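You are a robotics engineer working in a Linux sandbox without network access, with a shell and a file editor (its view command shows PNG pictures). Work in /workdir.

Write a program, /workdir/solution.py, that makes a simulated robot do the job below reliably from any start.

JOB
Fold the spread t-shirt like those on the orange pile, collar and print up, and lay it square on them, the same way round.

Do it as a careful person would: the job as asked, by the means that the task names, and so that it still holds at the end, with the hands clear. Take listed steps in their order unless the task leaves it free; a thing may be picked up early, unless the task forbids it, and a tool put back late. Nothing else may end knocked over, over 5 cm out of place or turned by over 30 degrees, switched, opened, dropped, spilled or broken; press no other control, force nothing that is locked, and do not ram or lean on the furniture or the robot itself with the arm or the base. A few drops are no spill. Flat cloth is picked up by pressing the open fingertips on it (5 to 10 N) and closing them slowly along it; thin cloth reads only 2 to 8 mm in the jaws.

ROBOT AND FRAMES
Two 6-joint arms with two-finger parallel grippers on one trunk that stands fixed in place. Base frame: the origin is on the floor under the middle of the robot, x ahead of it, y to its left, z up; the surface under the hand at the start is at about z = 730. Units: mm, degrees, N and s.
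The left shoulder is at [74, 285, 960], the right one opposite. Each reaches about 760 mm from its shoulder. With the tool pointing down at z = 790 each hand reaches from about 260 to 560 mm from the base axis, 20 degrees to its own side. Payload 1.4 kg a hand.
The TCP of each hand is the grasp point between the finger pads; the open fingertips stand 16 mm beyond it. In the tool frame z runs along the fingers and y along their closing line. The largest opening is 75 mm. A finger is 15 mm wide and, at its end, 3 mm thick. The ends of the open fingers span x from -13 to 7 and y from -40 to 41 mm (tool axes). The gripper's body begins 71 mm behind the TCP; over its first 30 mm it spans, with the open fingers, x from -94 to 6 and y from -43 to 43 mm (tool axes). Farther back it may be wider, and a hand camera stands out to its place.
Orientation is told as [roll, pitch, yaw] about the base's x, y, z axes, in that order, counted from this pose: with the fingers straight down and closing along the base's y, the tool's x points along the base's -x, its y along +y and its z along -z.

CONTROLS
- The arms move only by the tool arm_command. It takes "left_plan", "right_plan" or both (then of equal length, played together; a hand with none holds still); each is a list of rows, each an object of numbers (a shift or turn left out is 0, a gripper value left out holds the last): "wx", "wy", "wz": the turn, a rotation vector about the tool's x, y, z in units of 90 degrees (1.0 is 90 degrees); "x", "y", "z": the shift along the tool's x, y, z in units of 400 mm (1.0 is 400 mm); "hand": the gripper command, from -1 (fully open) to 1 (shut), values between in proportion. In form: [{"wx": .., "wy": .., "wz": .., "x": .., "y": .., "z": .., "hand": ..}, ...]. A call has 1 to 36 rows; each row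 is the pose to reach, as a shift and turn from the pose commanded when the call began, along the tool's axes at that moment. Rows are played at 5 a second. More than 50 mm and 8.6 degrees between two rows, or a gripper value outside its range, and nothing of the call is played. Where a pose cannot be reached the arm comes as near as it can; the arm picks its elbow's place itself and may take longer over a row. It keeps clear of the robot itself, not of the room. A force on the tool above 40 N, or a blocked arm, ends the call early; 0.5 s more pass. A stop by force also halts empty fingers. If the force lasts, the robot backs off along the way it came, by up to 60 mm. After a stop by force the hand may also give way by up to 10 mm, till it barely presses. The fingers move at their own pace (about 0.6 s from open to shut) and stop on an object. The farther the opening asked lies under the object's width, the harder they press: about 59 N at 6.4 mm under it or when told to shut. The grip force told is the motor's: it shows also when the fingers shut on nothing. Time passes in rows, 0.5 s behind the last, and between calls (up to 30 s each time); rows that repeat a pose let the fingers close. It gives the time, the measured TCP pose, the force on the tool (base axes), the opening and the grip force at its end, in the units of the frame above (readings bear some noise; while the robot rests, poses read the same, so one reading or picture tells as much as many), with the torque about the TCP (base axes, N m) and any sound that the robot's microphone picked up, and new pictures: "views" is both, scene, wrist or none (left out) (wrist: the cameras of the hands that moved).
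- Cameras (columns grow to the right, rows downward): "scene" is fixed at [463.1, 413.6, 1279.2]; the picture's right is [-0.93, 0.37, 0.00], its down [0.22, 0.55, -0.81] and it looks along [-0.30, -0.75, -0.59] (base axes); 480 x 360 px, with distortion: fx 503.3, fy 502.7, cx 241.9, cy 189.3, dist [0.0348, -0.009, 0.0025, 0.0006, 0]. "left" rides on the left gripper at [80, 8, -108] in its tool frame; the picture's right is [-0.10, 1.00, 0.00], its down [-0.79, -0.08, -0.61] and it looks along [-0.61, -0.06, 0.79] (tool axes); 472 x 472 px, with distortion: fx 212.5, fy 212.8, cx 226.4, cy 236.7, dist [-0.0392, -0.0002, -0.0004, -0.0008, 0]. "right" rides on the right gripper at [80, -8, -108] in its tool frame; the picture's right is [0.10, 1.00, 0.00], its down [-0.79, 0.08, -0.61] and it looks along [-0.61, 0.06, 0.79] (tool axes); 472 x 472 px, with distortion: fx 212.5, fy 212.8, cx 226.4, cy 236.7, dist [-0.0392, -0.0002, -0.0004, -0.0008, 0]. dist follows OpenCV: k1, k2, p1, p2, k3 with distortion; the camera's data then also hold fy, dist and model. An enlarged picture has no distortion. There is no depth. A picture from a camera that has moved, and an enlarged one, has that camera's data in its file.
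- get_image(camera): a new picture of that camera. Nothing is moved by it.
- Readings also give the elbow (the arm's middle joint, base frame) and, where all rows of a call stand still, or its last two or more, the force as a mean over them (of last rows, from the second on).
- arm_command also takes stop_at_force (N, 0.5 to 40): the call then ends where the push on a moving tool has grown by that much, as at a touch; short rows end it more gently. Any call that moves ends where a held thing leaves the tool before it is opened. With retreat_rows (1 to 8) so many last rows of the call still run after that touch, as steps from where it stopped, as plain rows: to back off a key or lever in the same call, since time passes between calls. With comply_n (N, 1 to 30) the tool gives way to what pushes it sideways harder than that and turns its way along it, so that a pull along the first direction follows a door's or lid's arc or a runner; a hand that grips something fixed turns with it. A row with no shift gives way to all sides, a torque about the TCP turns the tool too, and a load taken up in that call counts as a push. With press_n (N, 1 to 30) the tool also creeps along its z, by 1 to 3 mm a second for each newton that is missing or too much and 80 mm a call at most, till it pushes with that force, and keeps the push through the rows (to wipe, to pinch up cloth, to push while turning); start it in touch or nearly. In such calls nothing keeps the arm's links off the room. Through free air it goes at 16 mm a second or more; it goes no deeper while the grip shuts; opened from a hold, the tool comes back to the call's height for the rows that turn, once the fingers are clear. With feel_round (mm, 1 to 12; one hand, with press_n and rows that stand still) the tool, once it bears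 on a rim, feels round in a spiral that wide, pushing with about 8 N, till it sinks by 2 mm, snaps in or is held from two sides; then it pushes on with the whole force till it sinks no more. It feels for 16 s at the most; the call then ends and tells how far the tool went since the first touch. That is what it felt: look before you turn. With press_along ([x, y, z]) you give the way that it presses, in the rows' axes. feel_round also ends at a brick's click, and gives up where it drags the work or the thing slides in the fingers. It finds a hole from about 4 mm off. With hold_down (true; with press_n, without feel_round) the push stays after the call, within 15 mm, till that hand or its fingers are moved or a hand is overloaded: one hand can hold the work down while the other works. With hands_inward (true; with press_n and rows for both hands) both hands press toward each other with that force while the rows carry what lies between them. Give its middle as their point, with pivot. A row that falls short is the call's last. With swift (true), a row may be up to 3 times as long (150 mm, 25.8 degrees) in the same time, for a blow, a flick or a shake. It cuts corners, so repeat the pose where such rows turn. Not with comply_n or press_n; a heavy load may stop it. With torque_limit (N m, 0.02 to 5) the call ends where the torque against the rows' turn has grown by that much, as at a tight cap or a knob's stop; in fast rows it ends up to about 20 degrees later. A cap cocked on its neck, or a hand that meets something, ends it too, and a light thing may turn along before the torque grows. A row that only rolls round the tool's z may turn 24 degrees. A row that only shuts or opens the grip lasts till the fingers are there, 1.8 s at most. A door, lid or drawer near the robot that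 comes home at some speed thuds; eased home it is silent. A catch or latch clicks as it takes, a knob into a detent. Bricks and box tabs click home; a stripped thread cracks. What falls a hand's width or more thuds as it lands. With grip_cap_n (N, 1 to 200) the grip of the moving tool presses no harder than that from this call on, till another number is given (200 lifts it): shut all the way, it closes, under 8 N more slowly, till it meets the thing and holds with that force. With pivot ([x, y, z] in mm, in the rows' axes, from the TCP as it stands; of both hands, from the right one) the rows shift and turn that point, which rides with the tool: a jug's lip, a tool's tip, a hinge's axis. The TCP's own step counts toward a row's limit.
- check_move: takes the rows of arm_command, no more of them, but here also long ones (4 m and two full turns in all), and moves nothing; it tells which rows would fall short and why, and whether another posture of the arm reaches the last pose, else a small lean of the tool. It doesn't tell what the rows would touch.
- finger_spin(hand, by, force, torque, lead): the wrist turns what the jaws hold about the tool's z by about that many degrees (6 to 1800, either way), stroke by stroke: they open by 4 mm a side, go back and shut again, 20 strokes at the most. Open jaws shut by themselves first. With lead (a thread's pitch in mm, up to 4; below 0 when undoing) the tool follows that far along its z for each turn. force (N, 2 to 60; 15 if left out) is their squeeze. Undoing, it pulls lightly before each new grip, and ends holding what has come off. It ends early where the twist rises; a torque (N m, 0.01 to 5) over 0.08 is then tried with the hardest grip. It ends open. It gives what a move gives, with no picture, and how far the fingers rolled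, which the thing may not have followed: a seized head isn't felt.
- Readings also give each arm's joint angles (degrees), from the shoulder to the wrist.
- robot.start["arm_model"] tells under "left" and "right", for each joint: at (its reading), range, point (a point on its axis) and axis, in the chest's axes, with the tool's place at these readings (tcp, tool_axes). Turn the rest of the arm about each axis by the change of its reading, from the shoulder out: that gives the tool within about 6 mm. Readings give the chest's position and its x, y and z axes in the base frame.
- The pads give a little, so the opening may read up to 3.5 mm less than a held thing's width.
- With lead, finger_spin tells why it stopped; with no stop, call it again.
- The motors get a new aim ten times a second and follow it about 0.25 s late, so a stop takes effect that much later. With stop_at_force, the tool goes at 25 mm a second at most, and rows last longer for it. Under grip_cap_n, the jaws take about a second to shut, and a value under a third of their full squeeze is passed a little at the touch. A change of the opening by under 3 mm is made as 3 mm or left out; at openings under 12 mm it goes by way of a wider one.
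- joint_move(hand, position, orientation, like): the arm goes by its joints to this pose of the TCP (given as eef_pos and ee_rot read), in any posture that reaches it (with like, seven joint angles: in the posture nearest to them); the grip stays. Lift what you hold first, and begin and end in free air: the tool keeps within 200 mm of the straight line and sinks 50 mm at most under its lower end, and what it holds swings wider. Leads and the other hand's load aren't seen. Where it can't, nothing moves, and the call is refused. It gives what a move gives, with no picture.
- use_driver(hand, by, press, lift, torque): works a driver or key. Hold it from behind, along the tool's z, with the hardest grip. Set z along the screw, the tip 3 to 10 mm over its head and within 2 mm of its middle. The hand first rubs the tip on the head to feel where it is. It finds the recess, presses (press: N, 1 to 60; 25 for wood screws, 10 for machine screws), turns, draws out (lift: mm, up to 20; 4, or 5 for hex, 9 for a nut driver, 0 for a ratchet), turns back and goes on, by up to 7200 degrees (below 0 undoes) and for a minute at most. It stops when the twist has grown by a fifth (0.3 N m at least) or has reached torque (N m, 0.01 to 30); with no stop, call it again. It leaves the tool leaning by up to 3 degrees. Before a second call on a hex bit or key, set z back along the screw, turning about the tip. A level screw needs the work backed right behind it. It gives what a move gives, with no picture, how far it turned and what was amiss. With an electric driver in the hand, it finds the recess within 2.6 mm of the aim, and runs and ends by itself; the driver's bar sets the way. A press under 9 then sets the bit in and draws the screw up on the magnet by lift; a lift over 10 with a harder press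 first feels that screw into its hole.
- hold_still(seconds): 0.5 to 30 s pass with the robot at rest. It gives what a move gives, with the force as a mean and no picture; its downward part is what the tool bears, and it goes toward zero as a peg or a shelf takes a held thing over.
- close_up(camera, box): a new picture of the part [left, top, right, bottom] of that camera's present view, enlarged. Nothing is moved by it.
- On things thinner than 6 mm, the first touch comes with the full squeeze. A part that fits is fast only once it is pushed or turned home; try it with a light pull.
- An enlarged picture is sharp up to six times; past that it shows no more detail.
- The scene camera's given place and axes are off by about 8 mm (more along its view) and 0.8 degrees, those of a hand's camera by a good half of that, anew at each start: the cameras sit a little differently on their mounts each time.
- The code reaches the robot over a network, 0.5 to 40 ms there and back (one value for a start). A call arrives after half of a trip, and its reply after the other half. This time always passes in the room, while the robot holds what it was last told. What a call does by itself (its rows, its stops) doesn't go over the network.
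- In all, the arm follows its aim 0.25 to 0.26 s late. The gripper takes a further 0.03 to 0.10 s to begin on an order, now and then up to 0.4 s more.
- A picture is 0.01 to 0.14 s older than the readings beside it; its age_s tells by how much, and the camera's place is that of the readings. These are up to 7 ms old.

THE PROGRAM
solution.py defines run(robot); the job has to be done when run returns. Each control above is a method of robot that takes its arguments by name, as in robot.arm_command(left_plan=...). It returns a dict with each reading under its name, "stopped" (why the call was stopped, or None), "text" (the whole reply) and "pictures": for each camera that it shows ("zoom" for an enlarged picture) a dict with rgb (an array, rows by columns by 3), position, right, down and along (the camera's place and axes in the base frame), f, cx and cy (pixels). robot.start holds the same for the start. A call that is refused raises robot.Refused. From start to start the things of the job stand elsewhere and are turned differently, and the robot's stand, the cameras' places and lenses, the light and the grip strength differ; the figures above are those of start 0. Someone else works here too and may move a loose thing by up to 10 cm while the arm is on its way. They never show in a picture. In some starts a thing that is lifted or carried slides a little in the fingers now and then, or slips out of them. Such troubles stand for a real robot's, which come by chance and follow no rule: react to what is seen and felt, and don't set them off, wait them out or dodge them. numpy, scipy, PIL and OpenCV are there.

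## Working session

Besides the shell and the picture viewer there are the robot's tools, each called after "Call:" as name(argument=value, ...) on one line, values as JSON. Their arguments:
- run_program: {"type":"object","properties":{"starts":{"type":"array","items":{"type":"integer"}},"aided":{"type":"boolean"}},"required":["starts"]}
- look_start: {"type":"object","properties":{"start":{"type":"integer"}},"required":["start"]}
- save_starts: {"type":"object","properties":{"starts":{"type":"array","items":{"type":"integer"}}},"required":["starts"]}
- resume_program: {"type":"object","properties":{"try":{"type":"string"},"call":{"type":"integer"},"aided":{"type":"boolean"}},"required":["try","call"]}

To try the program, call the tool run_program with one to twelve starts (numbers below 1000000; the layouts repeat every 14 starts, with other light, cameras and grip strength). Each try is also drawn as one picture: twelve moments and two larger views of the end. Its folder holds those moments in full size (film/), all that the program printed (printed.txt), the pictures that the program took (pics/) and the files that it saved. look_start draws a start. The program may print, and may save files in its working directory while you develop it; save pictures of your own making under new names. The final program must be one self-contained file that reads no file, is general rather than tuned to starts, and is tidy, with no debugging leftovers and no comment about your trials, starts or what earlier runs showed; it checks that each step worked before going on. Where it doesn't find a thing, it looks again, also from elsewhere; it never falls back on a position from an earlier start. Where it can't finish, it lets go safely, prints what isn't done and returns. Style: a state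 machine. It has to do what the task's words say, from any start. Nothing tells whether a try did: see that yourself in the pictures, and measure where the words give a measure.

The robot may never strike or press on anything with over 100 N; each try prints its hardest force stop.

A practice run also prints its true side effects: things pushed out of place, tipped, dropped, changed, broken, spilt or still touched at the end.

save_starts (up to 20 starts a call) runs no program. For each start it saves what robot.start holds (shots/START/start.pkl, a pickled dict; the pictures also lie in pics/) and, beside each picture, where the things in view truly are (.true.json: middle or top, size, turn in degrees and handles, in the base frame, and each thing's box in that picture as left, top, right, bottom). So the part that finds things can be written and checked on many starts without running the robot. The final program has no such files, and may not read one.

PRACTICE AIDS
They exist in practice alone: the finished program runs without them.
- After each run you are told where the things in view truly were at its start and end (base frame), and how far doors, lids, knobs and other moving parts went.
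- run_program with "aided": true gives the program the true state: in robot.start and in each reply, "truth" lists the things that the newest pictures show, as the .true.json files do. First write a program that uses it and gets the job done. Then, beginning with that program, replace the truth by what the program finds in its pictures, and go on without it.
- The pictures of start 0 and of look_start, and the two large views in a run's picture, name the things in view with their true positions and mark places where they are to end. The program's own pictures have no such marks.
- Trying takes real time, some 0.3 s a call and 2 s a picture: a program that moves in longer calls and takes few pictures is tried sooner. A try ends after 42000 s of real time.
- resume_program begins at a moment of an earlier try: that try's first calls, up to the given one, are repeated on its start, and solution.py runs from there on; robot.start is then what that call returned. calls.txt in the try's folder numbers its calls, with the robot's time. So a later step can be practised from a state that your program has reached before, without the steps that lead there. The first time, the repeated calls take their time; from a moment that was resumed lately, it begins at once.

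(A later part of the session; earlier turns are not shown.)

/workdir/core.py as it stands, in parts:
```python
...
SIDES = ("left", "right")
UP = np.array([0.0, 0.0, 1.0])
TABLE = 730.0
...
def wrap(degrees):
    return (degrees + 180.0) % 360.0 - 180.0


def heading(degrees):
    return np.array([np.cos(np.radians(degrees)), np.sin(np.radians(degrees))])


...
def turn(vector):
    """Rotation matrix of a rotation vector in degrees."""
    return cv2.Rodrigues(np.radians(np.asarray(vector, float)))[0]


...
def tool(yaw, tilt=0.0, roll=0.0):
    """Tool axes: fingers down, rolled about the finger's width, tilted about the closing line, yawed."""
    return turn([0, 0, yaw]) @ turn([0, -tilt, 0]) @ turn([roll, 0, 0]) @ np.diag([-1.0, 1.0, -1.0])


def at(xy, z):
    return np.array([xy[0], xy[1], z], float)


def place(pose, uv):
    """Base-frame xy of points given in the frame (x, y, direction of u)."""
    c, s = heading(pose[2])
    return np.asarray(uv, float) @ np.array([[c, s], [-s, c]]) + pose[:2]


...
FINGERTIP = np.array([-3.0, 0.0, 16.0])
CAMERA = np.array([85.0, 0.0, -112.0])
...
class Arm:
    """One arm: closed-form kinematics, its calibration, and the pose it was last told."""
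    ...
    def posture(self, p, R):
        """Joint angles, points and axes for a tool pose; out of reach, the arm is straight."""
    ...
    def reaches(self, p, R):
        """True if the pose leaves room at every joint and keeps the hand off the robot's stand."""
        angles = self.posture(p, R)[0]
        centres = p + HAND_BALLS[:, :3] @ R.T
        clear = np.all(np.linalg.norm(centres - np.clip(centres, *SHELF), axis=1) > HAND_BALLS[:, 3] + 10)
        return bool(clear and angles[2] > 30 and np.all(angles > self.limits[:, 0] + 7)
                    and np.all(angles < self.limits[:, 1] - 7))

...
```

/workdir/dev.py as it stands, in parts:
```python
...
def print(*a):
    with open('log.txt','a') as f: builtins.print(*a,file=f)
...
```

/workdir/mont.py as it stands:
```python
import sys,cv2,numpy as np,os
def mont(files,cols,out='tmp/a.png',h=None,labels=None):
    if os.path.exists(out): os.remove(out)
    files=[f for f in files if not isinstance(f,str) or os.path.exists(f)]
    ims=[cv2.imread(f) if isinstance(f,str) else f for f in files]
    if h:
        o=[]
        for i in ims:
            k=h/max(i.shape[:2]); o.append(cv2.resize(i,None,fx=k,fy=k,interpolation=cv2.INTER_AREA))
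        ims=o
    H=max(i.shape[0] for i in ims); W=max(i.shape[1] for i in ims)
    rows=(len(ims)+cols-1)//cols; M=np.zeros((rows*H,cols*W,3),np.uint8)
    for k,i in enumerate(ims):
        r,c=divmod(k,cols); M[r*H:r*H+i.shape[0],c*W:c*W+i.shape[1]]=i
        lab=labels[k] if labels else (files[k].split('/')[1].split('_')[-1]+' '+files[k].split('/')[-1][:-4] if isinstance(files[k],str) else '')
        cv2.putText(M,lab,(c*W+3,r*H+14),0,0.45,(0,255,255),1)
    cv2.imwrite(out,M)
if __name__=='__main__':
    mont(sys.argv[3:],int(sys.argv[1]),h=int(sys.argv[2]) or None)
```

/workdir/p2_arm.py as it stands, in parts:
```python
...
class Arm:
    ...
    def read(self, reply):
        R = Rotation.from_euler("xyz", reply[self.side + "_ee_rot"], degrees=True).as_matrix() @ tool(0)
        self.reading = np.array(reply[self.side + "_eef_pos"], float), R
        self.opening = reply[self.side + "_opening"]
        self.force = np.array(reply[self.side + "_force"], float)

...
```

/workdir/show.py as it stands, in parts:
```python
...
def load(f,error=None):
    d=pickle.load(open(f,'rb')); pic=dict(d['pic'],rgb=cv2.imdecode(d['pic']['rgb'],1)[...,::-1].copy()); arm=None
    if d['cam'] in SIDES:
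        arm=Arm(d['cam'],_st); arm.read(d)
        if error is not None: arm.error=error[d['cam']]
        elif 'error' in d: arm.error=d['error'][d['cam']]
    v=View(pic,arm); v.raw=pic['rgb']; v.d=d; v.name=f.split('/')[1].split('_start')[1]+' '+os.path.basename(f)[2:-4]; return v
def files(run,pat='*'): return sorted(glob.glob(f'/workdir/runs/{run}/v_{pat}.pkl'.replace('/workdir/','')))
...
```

View /workdir/tmp/a.png

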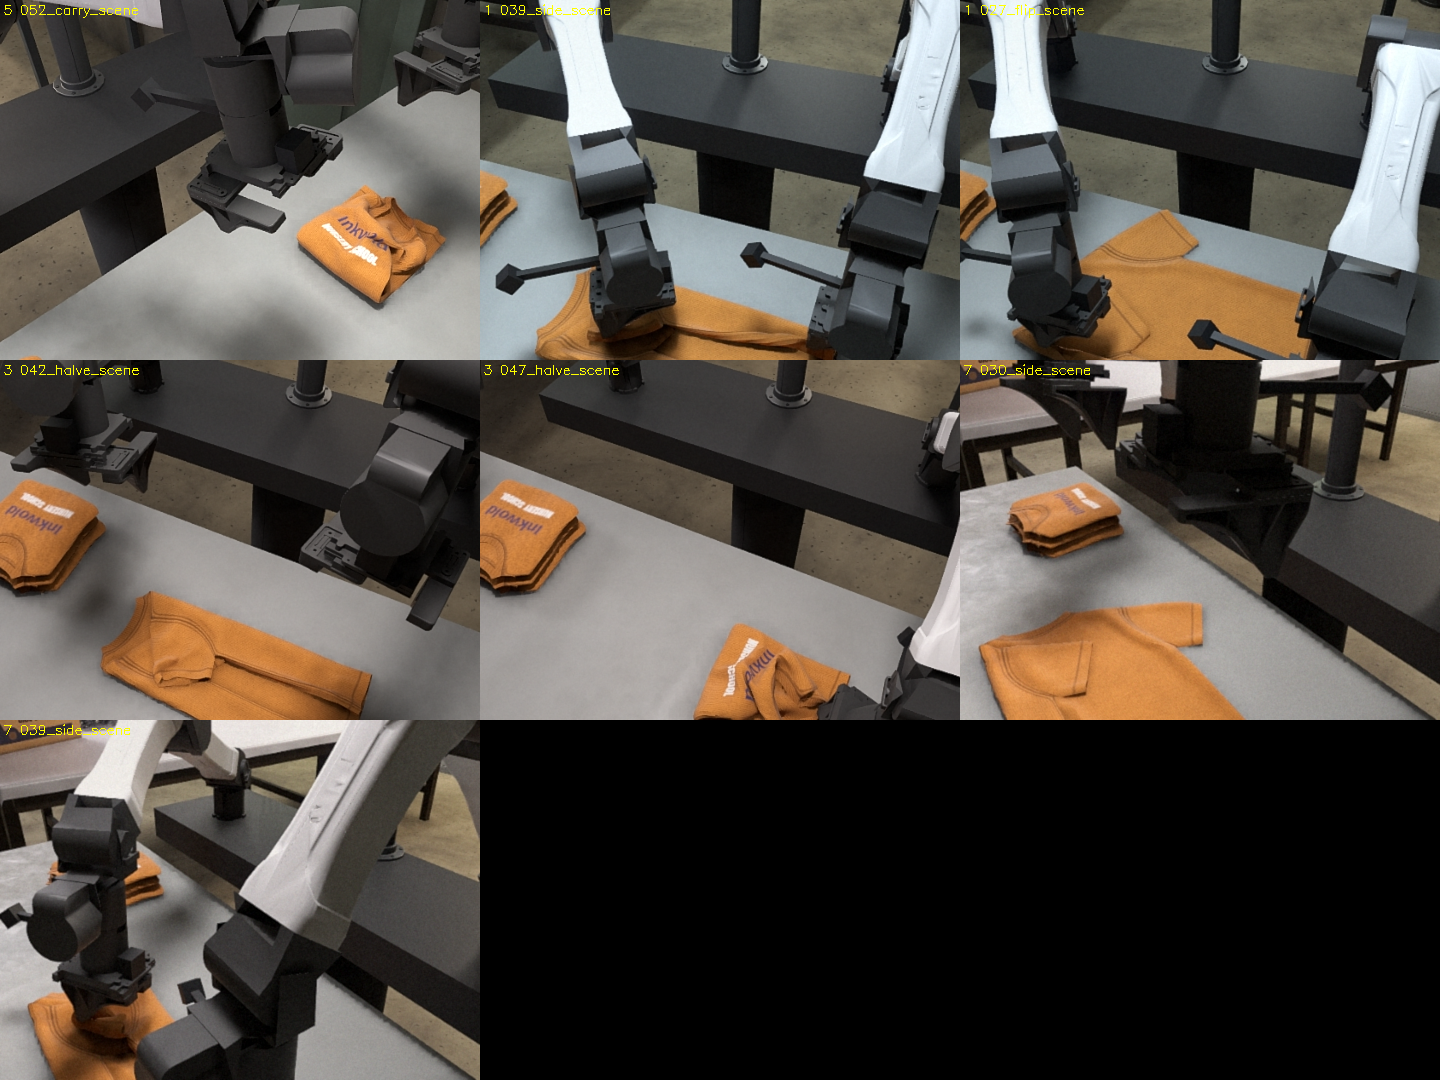

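```bash
cd /workdir; cat > t6.py <<'E'
import pickle,numpy as np,itertools,sys
from core import *
from multiprocessing import Pool
np.set_printoptions(precision=0,suppress=True,linewidth=200)
st=pickle.load(open('shots/0/start.pkl','rb')); arms={h:Arm(h,st) for h in SIDES}
HB=np.array([(0,0,0,12),(-12,0,-40,25),(-45,0,-85,50),(-45,45,-70,35),(-45,-45,-70,35),(-44,0,-125,35),(88,0,-112,20),(45,0,-118,10),(10,0,-124,10)],float)
def balls(a,p,R):
    _,(_,sh,el,end,wr,_),ax=a.posture(p,R)
    ch=np.vstack([np.linspace(sh,el,5),np.linspace(el,end,7),[wr],[wr+ax[4]*40]])
    return np.vstack([ch,p+HB[:,:3]@R.T]),np.r_[[42]*5,[35]*6,45,40,40,HB[:,3]]
def cands(h,tip,psi,sv,rolls,skews):
    out=[]
    for base,sk,tilt,roll in itertools.product((-90,90),skews,range(-40,41,10),rolls):
        yaw=wrap(psi+base+sk*sv*-1)
        R=tool(yaw,0,roll*(1 if base==-90 else -1))@turn([0,-tilt,0]); p=tip-R@FINGERTIP
        if (p+R@CAMERA)[2]<TABLE+50: continue
        if all(arms[h].reaches(p+UP*l,R) for l in (0,40)):
            out.append(((base,sk,tilt,roll),*balls(arms[h],p,R)))
    return out
def best(psi,c,leftv,u,z,rolls,skews,cost=.5):
    pose=np.r_[np.array(c)-heading(psi)*200,psi]
    L=cands('left',at(place(pose,(u,leftv*68)),z),psi,leftv,rolls,skews); R=cands('right',at(place(pose,(u,-leftv*68)),z),psi,-leftv,rolls,skews)
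    res={}
    for a,A,ra in L:
        for b,B,rb in R:
            g=(np.linalg.norm(A[:,None]-B,axis=2)-ra[:,None]-rb).min()
            s=min(g,45)-cost*sum(np.abs(a[1:]).sum()/4+np.abs(b[1:]).sum()/4 for _ in [0])
            k=(a[0],b[0])
            if k not in res or s>res[k][0]: res[k]=(s,round(g),a,b)
    return res
def job(x):
    psi,c,leftv=x
    A=best(psi,c,leftv,35,735,(0,15),(0,20,35))
    out=[]
    for k,v in A.items():
        if v[1]>10:
            ends=[best(psi,c,leftv,u,750,(-30,0,30),(-20,0,20)).get(k,(0,None))[1:] for u in (240,385)]
            out.append((x,v[1:],ends))
    return out
if __name__=='__main__':
    X=[(psi,c,lv) for psi in (45,60,75,90,105) for c in ((480,85),(450,30)) for lv in (1,-1)]
    for o in Pool().map(job,X):
        for l in o: print(*l)
E
nproc; time python t6.py
```

```text
2
(45, (480, 85), 1) (50, (-90, 0, 0, 0), (-90, 0, -40, 0)) [(45, (-90, 0, 40, 0), (-90, 0, -10, 30)), (None,)]
(45, (480, 85), 1) (45, (-90, 0, 30, 0), (90, 0, 20, 0)) [(53, (-90, 0, 20, 0), (90, 0, 30, 30)), (None,)]
(45, (480, 85), -1) (47, (-90, 35, 20, 0), (90, 20, -40, 15)) [(32, (-90, 0, 20, 0), (90, -20, -40, 30)), (None,)]
(45, (450, 30), 1) (50, (-90, 0, 0, 0), (-90, 0, -40, 0)) [(46, (-90, 0, 0, -30), (-90, 0, -20, 30)), (None,)]
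(45, (450, 30), 1) (35, (-90, 20, 30, 15), (90, 0, 10, 15)) [(53, (-90, 0, 30, 0), (90, 0, 20, 30)), (None,)]
(45, (450, 30), -1) (14, (-90, 0, 20, 0), (90, 20, -40, 0)) [(44, (-90, -20, 20, 0), (90, 0, -30, 30)), (None,)]
(60, (480, 85), 1) (51, (-90, 0, 30, 0), (-90, 0, -20, 15)) [(46, (-90, 0, 20, -30), (-90, 20, 20, 30)), (None,)]
(60, (480, 85), -1) (27, (-90, 0, 20, 0), (90, 0, -40, 0)) [(46, (-90, -20, 20, 0), (90, 0, -30, 30)), (None,)]
(60, (450, 30), 1) (44, (-90, 0, 10, 0), (-90, 0, -30, 15)) [(45, (-90, 0, 40, 0), (-90, 0, -10, 30)), (None,)]
(60, (450, 30), -1) (22, (-90, 20, 30, 0), (90, 20, -40, 15)) [(46, (-90, -20, 20, 0), (90, 0, -30, 30)), (35, (-90, -20, 30, 0), (90, -20, -40, 30))]
(75, (480, 85), 1) (50, (-90, 35, 30, 0), (-90, 35, 10, 15)) [(46, (-90, 0, 20, -30), (-90, 20, 30, 30)), (None,)]
(75, (450, 30), 1) (47, (-90, 0, 30, 0), (-90, 20, -10, 15)) [(46, (-90, 0, 20, -30), (-90, 20, 20, 30)), (None,)]
(90, (480, 85), 1) (41, (-90, 35, 30, 0), (-90, 35, 20, 15)) [(49, (-90, 0, 30, -30), (-90, 20, 40, 30)), (None,)]
(90, (450, 30), 1) (50, (-90, 35, 30, 0), (-90, 35, 10, 15)) [(46, (-90, 0, 20, -30), (-90, 20, 20, 30)), (4, (-90, 0, 10, -30), (-90, 0, 40, 30))]
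(105, (480, 85), 1) (40, (90, 0, -40, 0), (-90, 20, 30, 15)) [(37, (90, -20, -10, -30), (-90, 20, 40, 30)), (None,)]
(105, (450, 30), 1) (34, (-90, 35, 30, 0), (-90, 35, 30, 15)) [(46, (-90, 0, 20, -30), (-90, 20, 30, 30)), (49, (-90, 0, 30, -30), (-90, 20, 40, 30))]
real	0m1.818s
user	0m3.239s
sys	0m0.052s
```

```bash
cd /workdir; cat > t7.py <<'E'
from t6 import *
def ori(sk,tilt,roll): return tool(sk,0,roll)@turn([0,-tilt,0])
def score(o,y,z,xs=(470,495),half=66):
    g=999
    for x in xs:
        P={}
        for h,k,sx in (('left',0,-1),('right',3,1)):
            R=ori(*o[k:k+3]); p=np.array([x+sx*half,y,z])-R@FINGERTIP
            if not arms[h].reaches(p,R): return -99
            B,r=balls(arms[h],p,R)
            if (B[-7:,2]-r[-7:]).min()<TABLE+22: return -99
            P[h]=B,r
        (A,ra),(B,rb)=P.values(); g=min(g,(np.linalg.norm(A[:,None]-B,axis=2)-ra[:,None]-rb).min())
    return g
rng=np.random.default_rng(0)
def opt(y,z,want,w,lo,hi):
    f=lambda o:min(score(o,y,z),48)-(w*(o-want)**2).sum()/100
    pop=rng.uniform(lo,hi,(500,6)); s=np.array([f(o) for o in pop]); o,b=pop[s.argmax()],s.max()
    for sig in np.geomspace(12,1.5,700):
        c=np.clip(o+rng.normal(0,sig,6),lo,hi); v=f(c)
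        if v>b: o,b=c,v
    print(y,z,o,round(score(o,y,z)))
W=np.array([.5,.5,1,.5,.5,1])
opt(-85,735,np.array([-25,0,0,25,0,0]),W*[1,1,2,1,1,2],[-45,-40,-4,-10,-40,-4],[10,45,20,45,45,20])
for y,z in ((-190,840),(-160,880),(-100,950),(-60,870),(0,840),(50,795),(90,752),(120,752)):
    opt(y,z,np.array([0,0,0,0,0,0]),W*[1,.5,.4,1,.5,.4],[-45,-40,-45,-45,-40,-45],[45,50,45,45,50,45])
E
time python t7.py
```

```text
-85 735 [-24.  40.  -1.  43.  17.   4.] 48
-190 840 [ 10.   6. -31.  19.  18.  32.] 48
-160 880 [ 12.  11. -29.  23.  21.  28.] 48
-100 950 [ -1.  21. -31.  25.  28.  23.] 48
-60 870 [  2.  24. -30.  25.  25.  24.] 48
0 840 [  7.   2. -37.  10.  18.  37.] 49
50 795 [ 10.   9. -39.  14.  23.  30.] 48
90 752 [  9.  16. -30.  20.  29.  31.] 49
120 752 [ -1.  24. -28.  22.  35.  28.] 48
real	0m6.073s
user	0m6.187s
sys	0m0.048s
```

```bash
cd /workdir; cat > t8.py <<'E'
exec(open('t7.py').read().split('W=np')[0])
for o in [(-25,30,0,40,15,0),(-30,30,0,35,10,0),(-30,30,0,40,5,0),(-30,32,0,40,10,0),(-35,30,0,35,0,0),(-20,30,0,45,10,0),(-30,34,0,45,12,0),(-30,25,0,45,10,0),(-40,25,0,45,10,0)]:
    print(o,[round(score(np.array(o,float),y,z,half=h)) for y,z,h in ((-85,735,66),(-85,735,76),(-100,735,70),(-70,735,70),(-90,820,76),(-90,860,76))])
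A=np.array((-30,32,0,42,12,0.));B=np.array((5,15,-33,18,24,30.));C=np.array((0,24,-28,22,35,28.))
print([round(score(A+(B-A)*k,-85-40*k,735+100*k)) for k in np.linspace(0,1,6)])
print([round(score(B,y,z)) for y,z in ((-190,840),(-160,880),(-100,950),(-60,870),(0,840),(50,795),(90,752))])
print([round(score(C,y,z)) for y,z in ((-190,840),(-160,880),(-100,950),(-60,870),(0,840),(50,795),(90,752),(120,752),(130,752),(140,752),(140,800),(140,860))])
E
python t8.py
```

```text
(-25, 30, 0, 40, 15, 0) [-99, -99, -99, -99, -99, -99]
(-30, 30, 0, 35, 10, 0) [-99, -99, -99, -99, -99, -99]
(-30, 30, 0, 40, 5, 0) [-99, -99, -99, -99, -99, -99]
(-30, 32, 0, 40, 10, 0) [-99, -99, -99, -99, -99, -99]
(-35, 30, 0, 35, 0, 0) [-99, -99, -99, -99, -99, -99]
(-20, 30, 0, 45, 10, 0) [-99, -99, -99, -99, -99, -99]
(-30, 34, 0, 45, 12, 0) [-99, -99, -99, -99, -99, -99]
(-30, 25, 0, 45, 10, 0) [-99, -99, -99, -99, -99, -99]
(-40, 25, 0, 45, 10, 0) [-99, -99, -99, -99, -99, -99]
[-99, -99, -99, 25, 34, 46]
[46, 46, -99, 46, 46, -99, -99]
[47, 47, 47, 47, 47, 47, 47, 47, -99, -99, -99, -99]
```

```bash
cd /workdir; for s in 0 1 4 7; do echo S$s; sed -n '/== side/,/> strip/p' runs/010_start$s/log.txt | grep -v " pic " | awk '/truth/{if($0!=l){print substr($0,12,200)}; l=$0; next}{print}' | sed 's/\.0//g' | tail -n +9 | grep -v "^  #.*op 49.7\|^  #.*op 74\|== " | cut -c1-170 | head -16; done
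```

```text
S0
  #58 t73 r1075 l tip[326,243,755] err[-7,-1,-3] told[1,-1,-5] F[0,0,1] op 50/0 | r tip[271,12,757] err[-2,-4,-1] told[-1,0,-9] F[0,0,1] op 49.6/0 
  #59 t73.8 r1077 l tip[328,243,743] err[-5,-1,-2] told[-2,0,-5] F[-1,-1,2] op 50/0 | r tip[271,14,744] err[-1,-2,-1] told[-2,-1,-8] F[0,-1,1] op 49.6/0 
  #60 t75 r1091 l tip[325,243,729] err[-7,0,-4] told[-7,3,-7] F[0,-1,4] op 50/0 | r tip[271,14,732] err[-2,-3,-1] told[-7,-9,-18] F[1,1,7] op 49.6/0 
 [458, 85, 734] 752 0.79 neck [490, -91, 732] [[329, 281], [515, 287], [436, -11], [265, -20]]
  #61 t75.7 r1108 l tip[325,244,729] err[-7,0,-4] told[-11,4,-9] F[-1,0,6] op 50/0 | r tip[271,14,731] err[-2,-3,-2] told[-8,-10,-20] F[0,0,7] op 49.6/0 
  #62 t76.4 r1125 l tip[325,244,729] err[-8,0,-5] told[-13,4,-11] F[-1,1,9] op 50/0 | r tip[271,14,731] err[-2,-3,-2] told[-9,-11,-21] F[0,1,7] op 49.6/0 
 [458, 85, 734] 752 0.79 neck [490, -91, 732] [[329, 280], [515, 287], [436, -11], [265, -20]]
  #65 t78.5 r1178 l tip[340,243,729] err[-18,-1,-4] told[-3,6,-11] F[-3,0,11] op 2.5/14 | r tip[282,5,731] err[-12,1,-2] told[2,-15,-21] F[-3,1,10] op 3.4/24 
 [445, 86, 735] 752 0.74 neck [473, -89, 732] [[331, 276], [503, 287], [421, -7], [272, -11]]
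  #66 t79.2 r1196 l tip[340,243,729] err[-18,-1,-4] told[-3,6,-11] F[-3,0,11] op 2.5/14 | r tip[282,5,731] err[-12,1,-2] told[2,-15,-21] F[-3,1,10] op 3.4/23 
  #69 t83 r1292 l tip[455,255,745] err[-2,-2,-2] told[7,4,-4] F[-3,-1,1] op 2.3/14 | r tip[507,2,749] err[-3,-1,2] told[3,-5,-15] F[0,0,2] op 3.1/22 
 [478, 89, 738] 764 0.49 neck [472, -88, 732] [[448, 289], [507, 288], [422, -7], [512, -14]]
 [478, 89, 738] 764 0.49 neck [472, -88, 732] [[448, 289], [507, 288], [422, -7], [513, -13]]
 [478, 89, 738] 764 0.49 neck [472, -88, 732] [[449, 289], [507, 288], [422, -7], [514, -13]]
  #73 t84.2 r1322 l tip[457,255,745] err[0,-2,-2] told[5,4,-3] F[-3,0,1] op 36.3/0 | r tip[512,4,749] err[2,1,2] told[-2,-7,-15] F[1,0,1] op 36.1/0 
 [478, 88, 738] 765 0.49 neck [472, -88, 732] [[460, 286], [507, 288], [421, -7], [505, -21]]
S1
  #58 t76.6 r1219 l tip[351,253,755] err[-5,0,-3] told[-1,0,-5] F[0,-2,1] op 49.9/0 | r tip[269,15,757] err[-3,-2,-1] told[1,-2,-9] F[0,0,1] op 49.9/0 
  #59 t77.3 r1221 l tip[353,253,743] err[-3,0,-2] told[-3,0,-6] F[0,0,2] op 49.9/0 | r tip[270,16,746] err[-2,-1,1] told[0,-4,-11] F[0,0,1] op 49.9/0 
  #60 t78.4 r1236 l tip[353,253,732] err[-3,0,-1] told[-12,2,-12] F[-1,-1,7] op 49.9/0 | r tip[271,16,734] err[-1,-1,1] told[-5,-12,-21] F[0,1,8] op 49.9/0 
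 [460, 74, 734] 752 0.79 neck [485, -104, 732] [[346, 279], [515, 270], [436, -30], [257, -23]]
  #63 t80.6 r1293 l tip[367,252,732] err[-14,0,-1] told[-1,3,-12] F[-4,0,8] op 3.1/25 | r tip[285,5,734] err[-7,1,1] told[2,-15,-20] F[-2,1,11] op 3.1/59 
 [453, 77, 735] 751 0.75 neck [477, -100, 732] [[355, 276], [505, 273], [429, -26], [258, -17]]
  #64 t81.3 r1312 l tip[367,252,732] err[-14,0,-1] told[-1,3,-12] F[-3,0,9] op 3.1/25 | r tip[285,5,734] err[-7,1,1] told[2,-15,-20] F[-3,1,10] op 3.1/59 
  #67 t85.1 r1400 l tip[444,250,746] err[-2,-1,-1] told[5,0,-4] F[-4,-1,1] op 3.1/25 | r tip[514,-6,749] err[1,1,2] told[6,-2,-7] F[-3,-2,1] op 3/59 
 [482, 76, 737] 761 0.5 neck [477, -100, 732] [[435, 273], [506, 273], [430, -26], [516, -36]]
  #71 t86.1 r1424 l tip[445,250,746] err[-1,-1,-1] told[5,0,-4] F[-3,0,0] op 36.1/0 | r tip[515,-6,749] err[2,1,2] told[5,-3,-7] F[-5,-3,0] op 36/0 
 [483, 77, 737] 762 0.51 neck [477, -100, 732] [[435, 271], [506, 273], [429, -26], [512, -26]]
  #72 t87.7 r1444 l tip[466,249,855] err[4,-1,-2] told[-2,2,12] F[0,0,-2] op 36.1/0 | r tip[531,-7,857] err[3,0,-1] told[-2,-5,10] F[3,2,1] op 36/0 
 [483, 77, 737] 755 0.51 neck [477, -100, 732] [[466, 273], [506, 273], [429, -26], [535, -25]]
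  #73 t91.6 r1451 l tip[433,242,993] err[-1,1,-2] told[-2,-4,12] F[-1,1,-3] op 75/0 | r tip[423,-95,990] err[0,0,-1] told[-6,-3,5] F[5,3,3] op 75/0 
  > strip [ 493.  -118.8   89.7   83.    81.1   81.1   78.9] [1. 1. 1.]
S4
 [467, 91, 734] 753 0.78 neck [497, -86, 732] [[344, 294], [515, 288], [445, -11], [271, -12]]
 [467, 91, 734] 753 0.78 neck [497, -86, 732] [[344, 293], [515, 288], [445, -11], [271, -12]]
  #65 t73.7 r1009 l tip[353,257,729] err[-18,-1,-4] told[-2,4,-11] F[-4,0,9] op 2.9/20 | r tip[278,10,729] err[-12,1,-4] told[1,-18,-21] F[-2,2,10] op 2.9/16 
 [453, 95, 734] 751 0.74 neck [480, -80, 732] [[347, 289], [500, 291], [430, -4], [279, -4]]
  #66 t74.4 r1032 l tip[353,257,729] err[-18,-1,-4] told[-2,4,-11] F[-3,0,8] op 2.9/20 | r tip[279,10,729] err[-11,0,-4] told[1,-17,-21] F[-2,2,10] op 2.9/16 
 [453, 95, 734] 751 0.74 neck [480, -80, 732] [[347, 289], [500, 291], [430, -4], [280, -4]]
  #69 t78.2 r1135 l tip[449,261,748] err[-2,0,1] told[6,1,-5] F[-4,0,2] op 2.6/20 | r tip[513,5,747] err[-3,0,0] told[9,-2,-6] F[-6,-4,0] op 2.6/15 
 [489, 97, 738] 762 0.48 neck [479, -79, 732] [[442, 295], [504, 293], [431, -4], [529, -6]]
 [489, 97, 738] 761 0.48 neck [479, -79, 732] [[443, 295], [504, 293], [431, -4], [529, -5]]
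 [490, 97, 738] 761 0.48 neck [479, -79, 732] [[443, 296], [504, 293], [431, -4], [530, -5]]
  #73 t79.3 r1162 l tip[451,261,748] err[0,0,1] told[4,1,-5] F[-3,0,1] op 35.8/0 | r tip[516,7,748] err[0,2,1] told[7,-4,-7] F[-7,-4,0] op 35.8/0 
 [490, 98, 738] 771 0.48 neck [479, -79, 732] [[444, 293], [504, 293], [431, -4], [542, 5]]
  #74 t80.9 r1193 l tip[470,261,854] err[3,0,-3] told[-1,0,14] F[0,0,-1] op 35.8/0 | r tip[528,3,847] err[-3,-1,-10] told[3,-4,18] F[0,0,-2] op 35.8/0 
 [490, 98, 738] 765 0.48 neck [479, -79, 732] [[452, 293], [504, 293], [431, -4], [527, -6]]
  > pile [ 394.8 -482.  -181.1  191.8  163.1  786.3] 0.86347884 [0.9 0.9] [-32.6   5.8]
  > strip [ 473.7 -105.4   89.4   90.3   92.2   51.7   66. ] [1. 1. 1.]
S7
 [453, 72, 734] 753 0.78 neck [471, -105, 732] [[343, 281], [510, 263], [431, -33], [251, -19]]
  #63 t83.1 r1253 l tip[360,255,733] err[-14,0,0] told[-1,3,-11] F[-4,0,8] op 2.9/51 | r tip[283,6,731] err[-9,3,-2] told[3,-14,-18] F[-2,1,10] op 2.9/20 
 [443, 74, 735] 753 0.75 neck [459, -101, 732] [[353, 279], [501, 264], [420, -28], [258, -11]]
  #64 t83.8 r1274 l tip[360,255,733] err[-14,0,0] told[-1,3,-11] F[-3,0,9] op 2.9/51 | r tip[283,5,731] err[-9,3,-2] told[2,-14,-18] F[-2,2,10] op 2.9/20 
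 [443, 74, 735] 753 0.75 neck [459, -101, 732] [[353, 279], [501, 264], [420, -28], [259, -11]]
  #67 t87.6 r1365 l tip[447,251,748] err[-2,0,1] told[5,-1,-5] F[-3,1,1] op 2.9/50 | r tip[507,-7,747] err[-1,0,0] told[4,-4,-11] F[-3,-2,2] op 2.9/19 
 [475, 73, 738] 766 0.49 neck [459, -101, 732] [[441, 277], [503, 265], [420, -28], [499, -33]]
 [475, 73, 738] 766 0.49 neck [459, -101, 732] [[442, 277], [503, 265], [420, -28], [499, -32]]
  #71 t88.7 r1390 l tip[449,250,747] err[1,-1,0] told[3,-1,-5] F[-5,1,1] op 36/0 | r tip[510,-5,747] err[1,1,0] told[2,-6,-11] F[-4,-2,1] op 36/0 
 [475, 73, 738] 773 0.5 neck [459, -101, 732] [[445, 274], [503, 265], [420, -28], [496, -37]]
  #72 t90.3 r1420 l tip[465,252,856] err[1,1,-1] told[1,-2,11] F[-1,0,-1] op 36/0 | r tip[524,-8,851] err[1,-1,-6] told[1,-4,14] F[3,1,-1] op 36/0 
 [475, 74, 738] 776 0.5 neck [459, -101, 732] [[467, 274], [503, 265], [420, -28], [507, -28]]
  > strip [ 476.8 -117.3   87.8   90.4   83.8   72.2   77.5] [1.  1.  0.9]
```

```bash
cd /workdir; python - <<'E'
from show import *
vs=[]
for s in (0,1,4,7,9,10):
    fs=files(f'010_start{s}','*side_right*'); vs+=[load(f) for f in fs[1:5]]
mont([v.raw[20:300,70:400,::-1] for v in vs],4,labels=[v.name for v in vs])
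E
```

```text
(no output)
```

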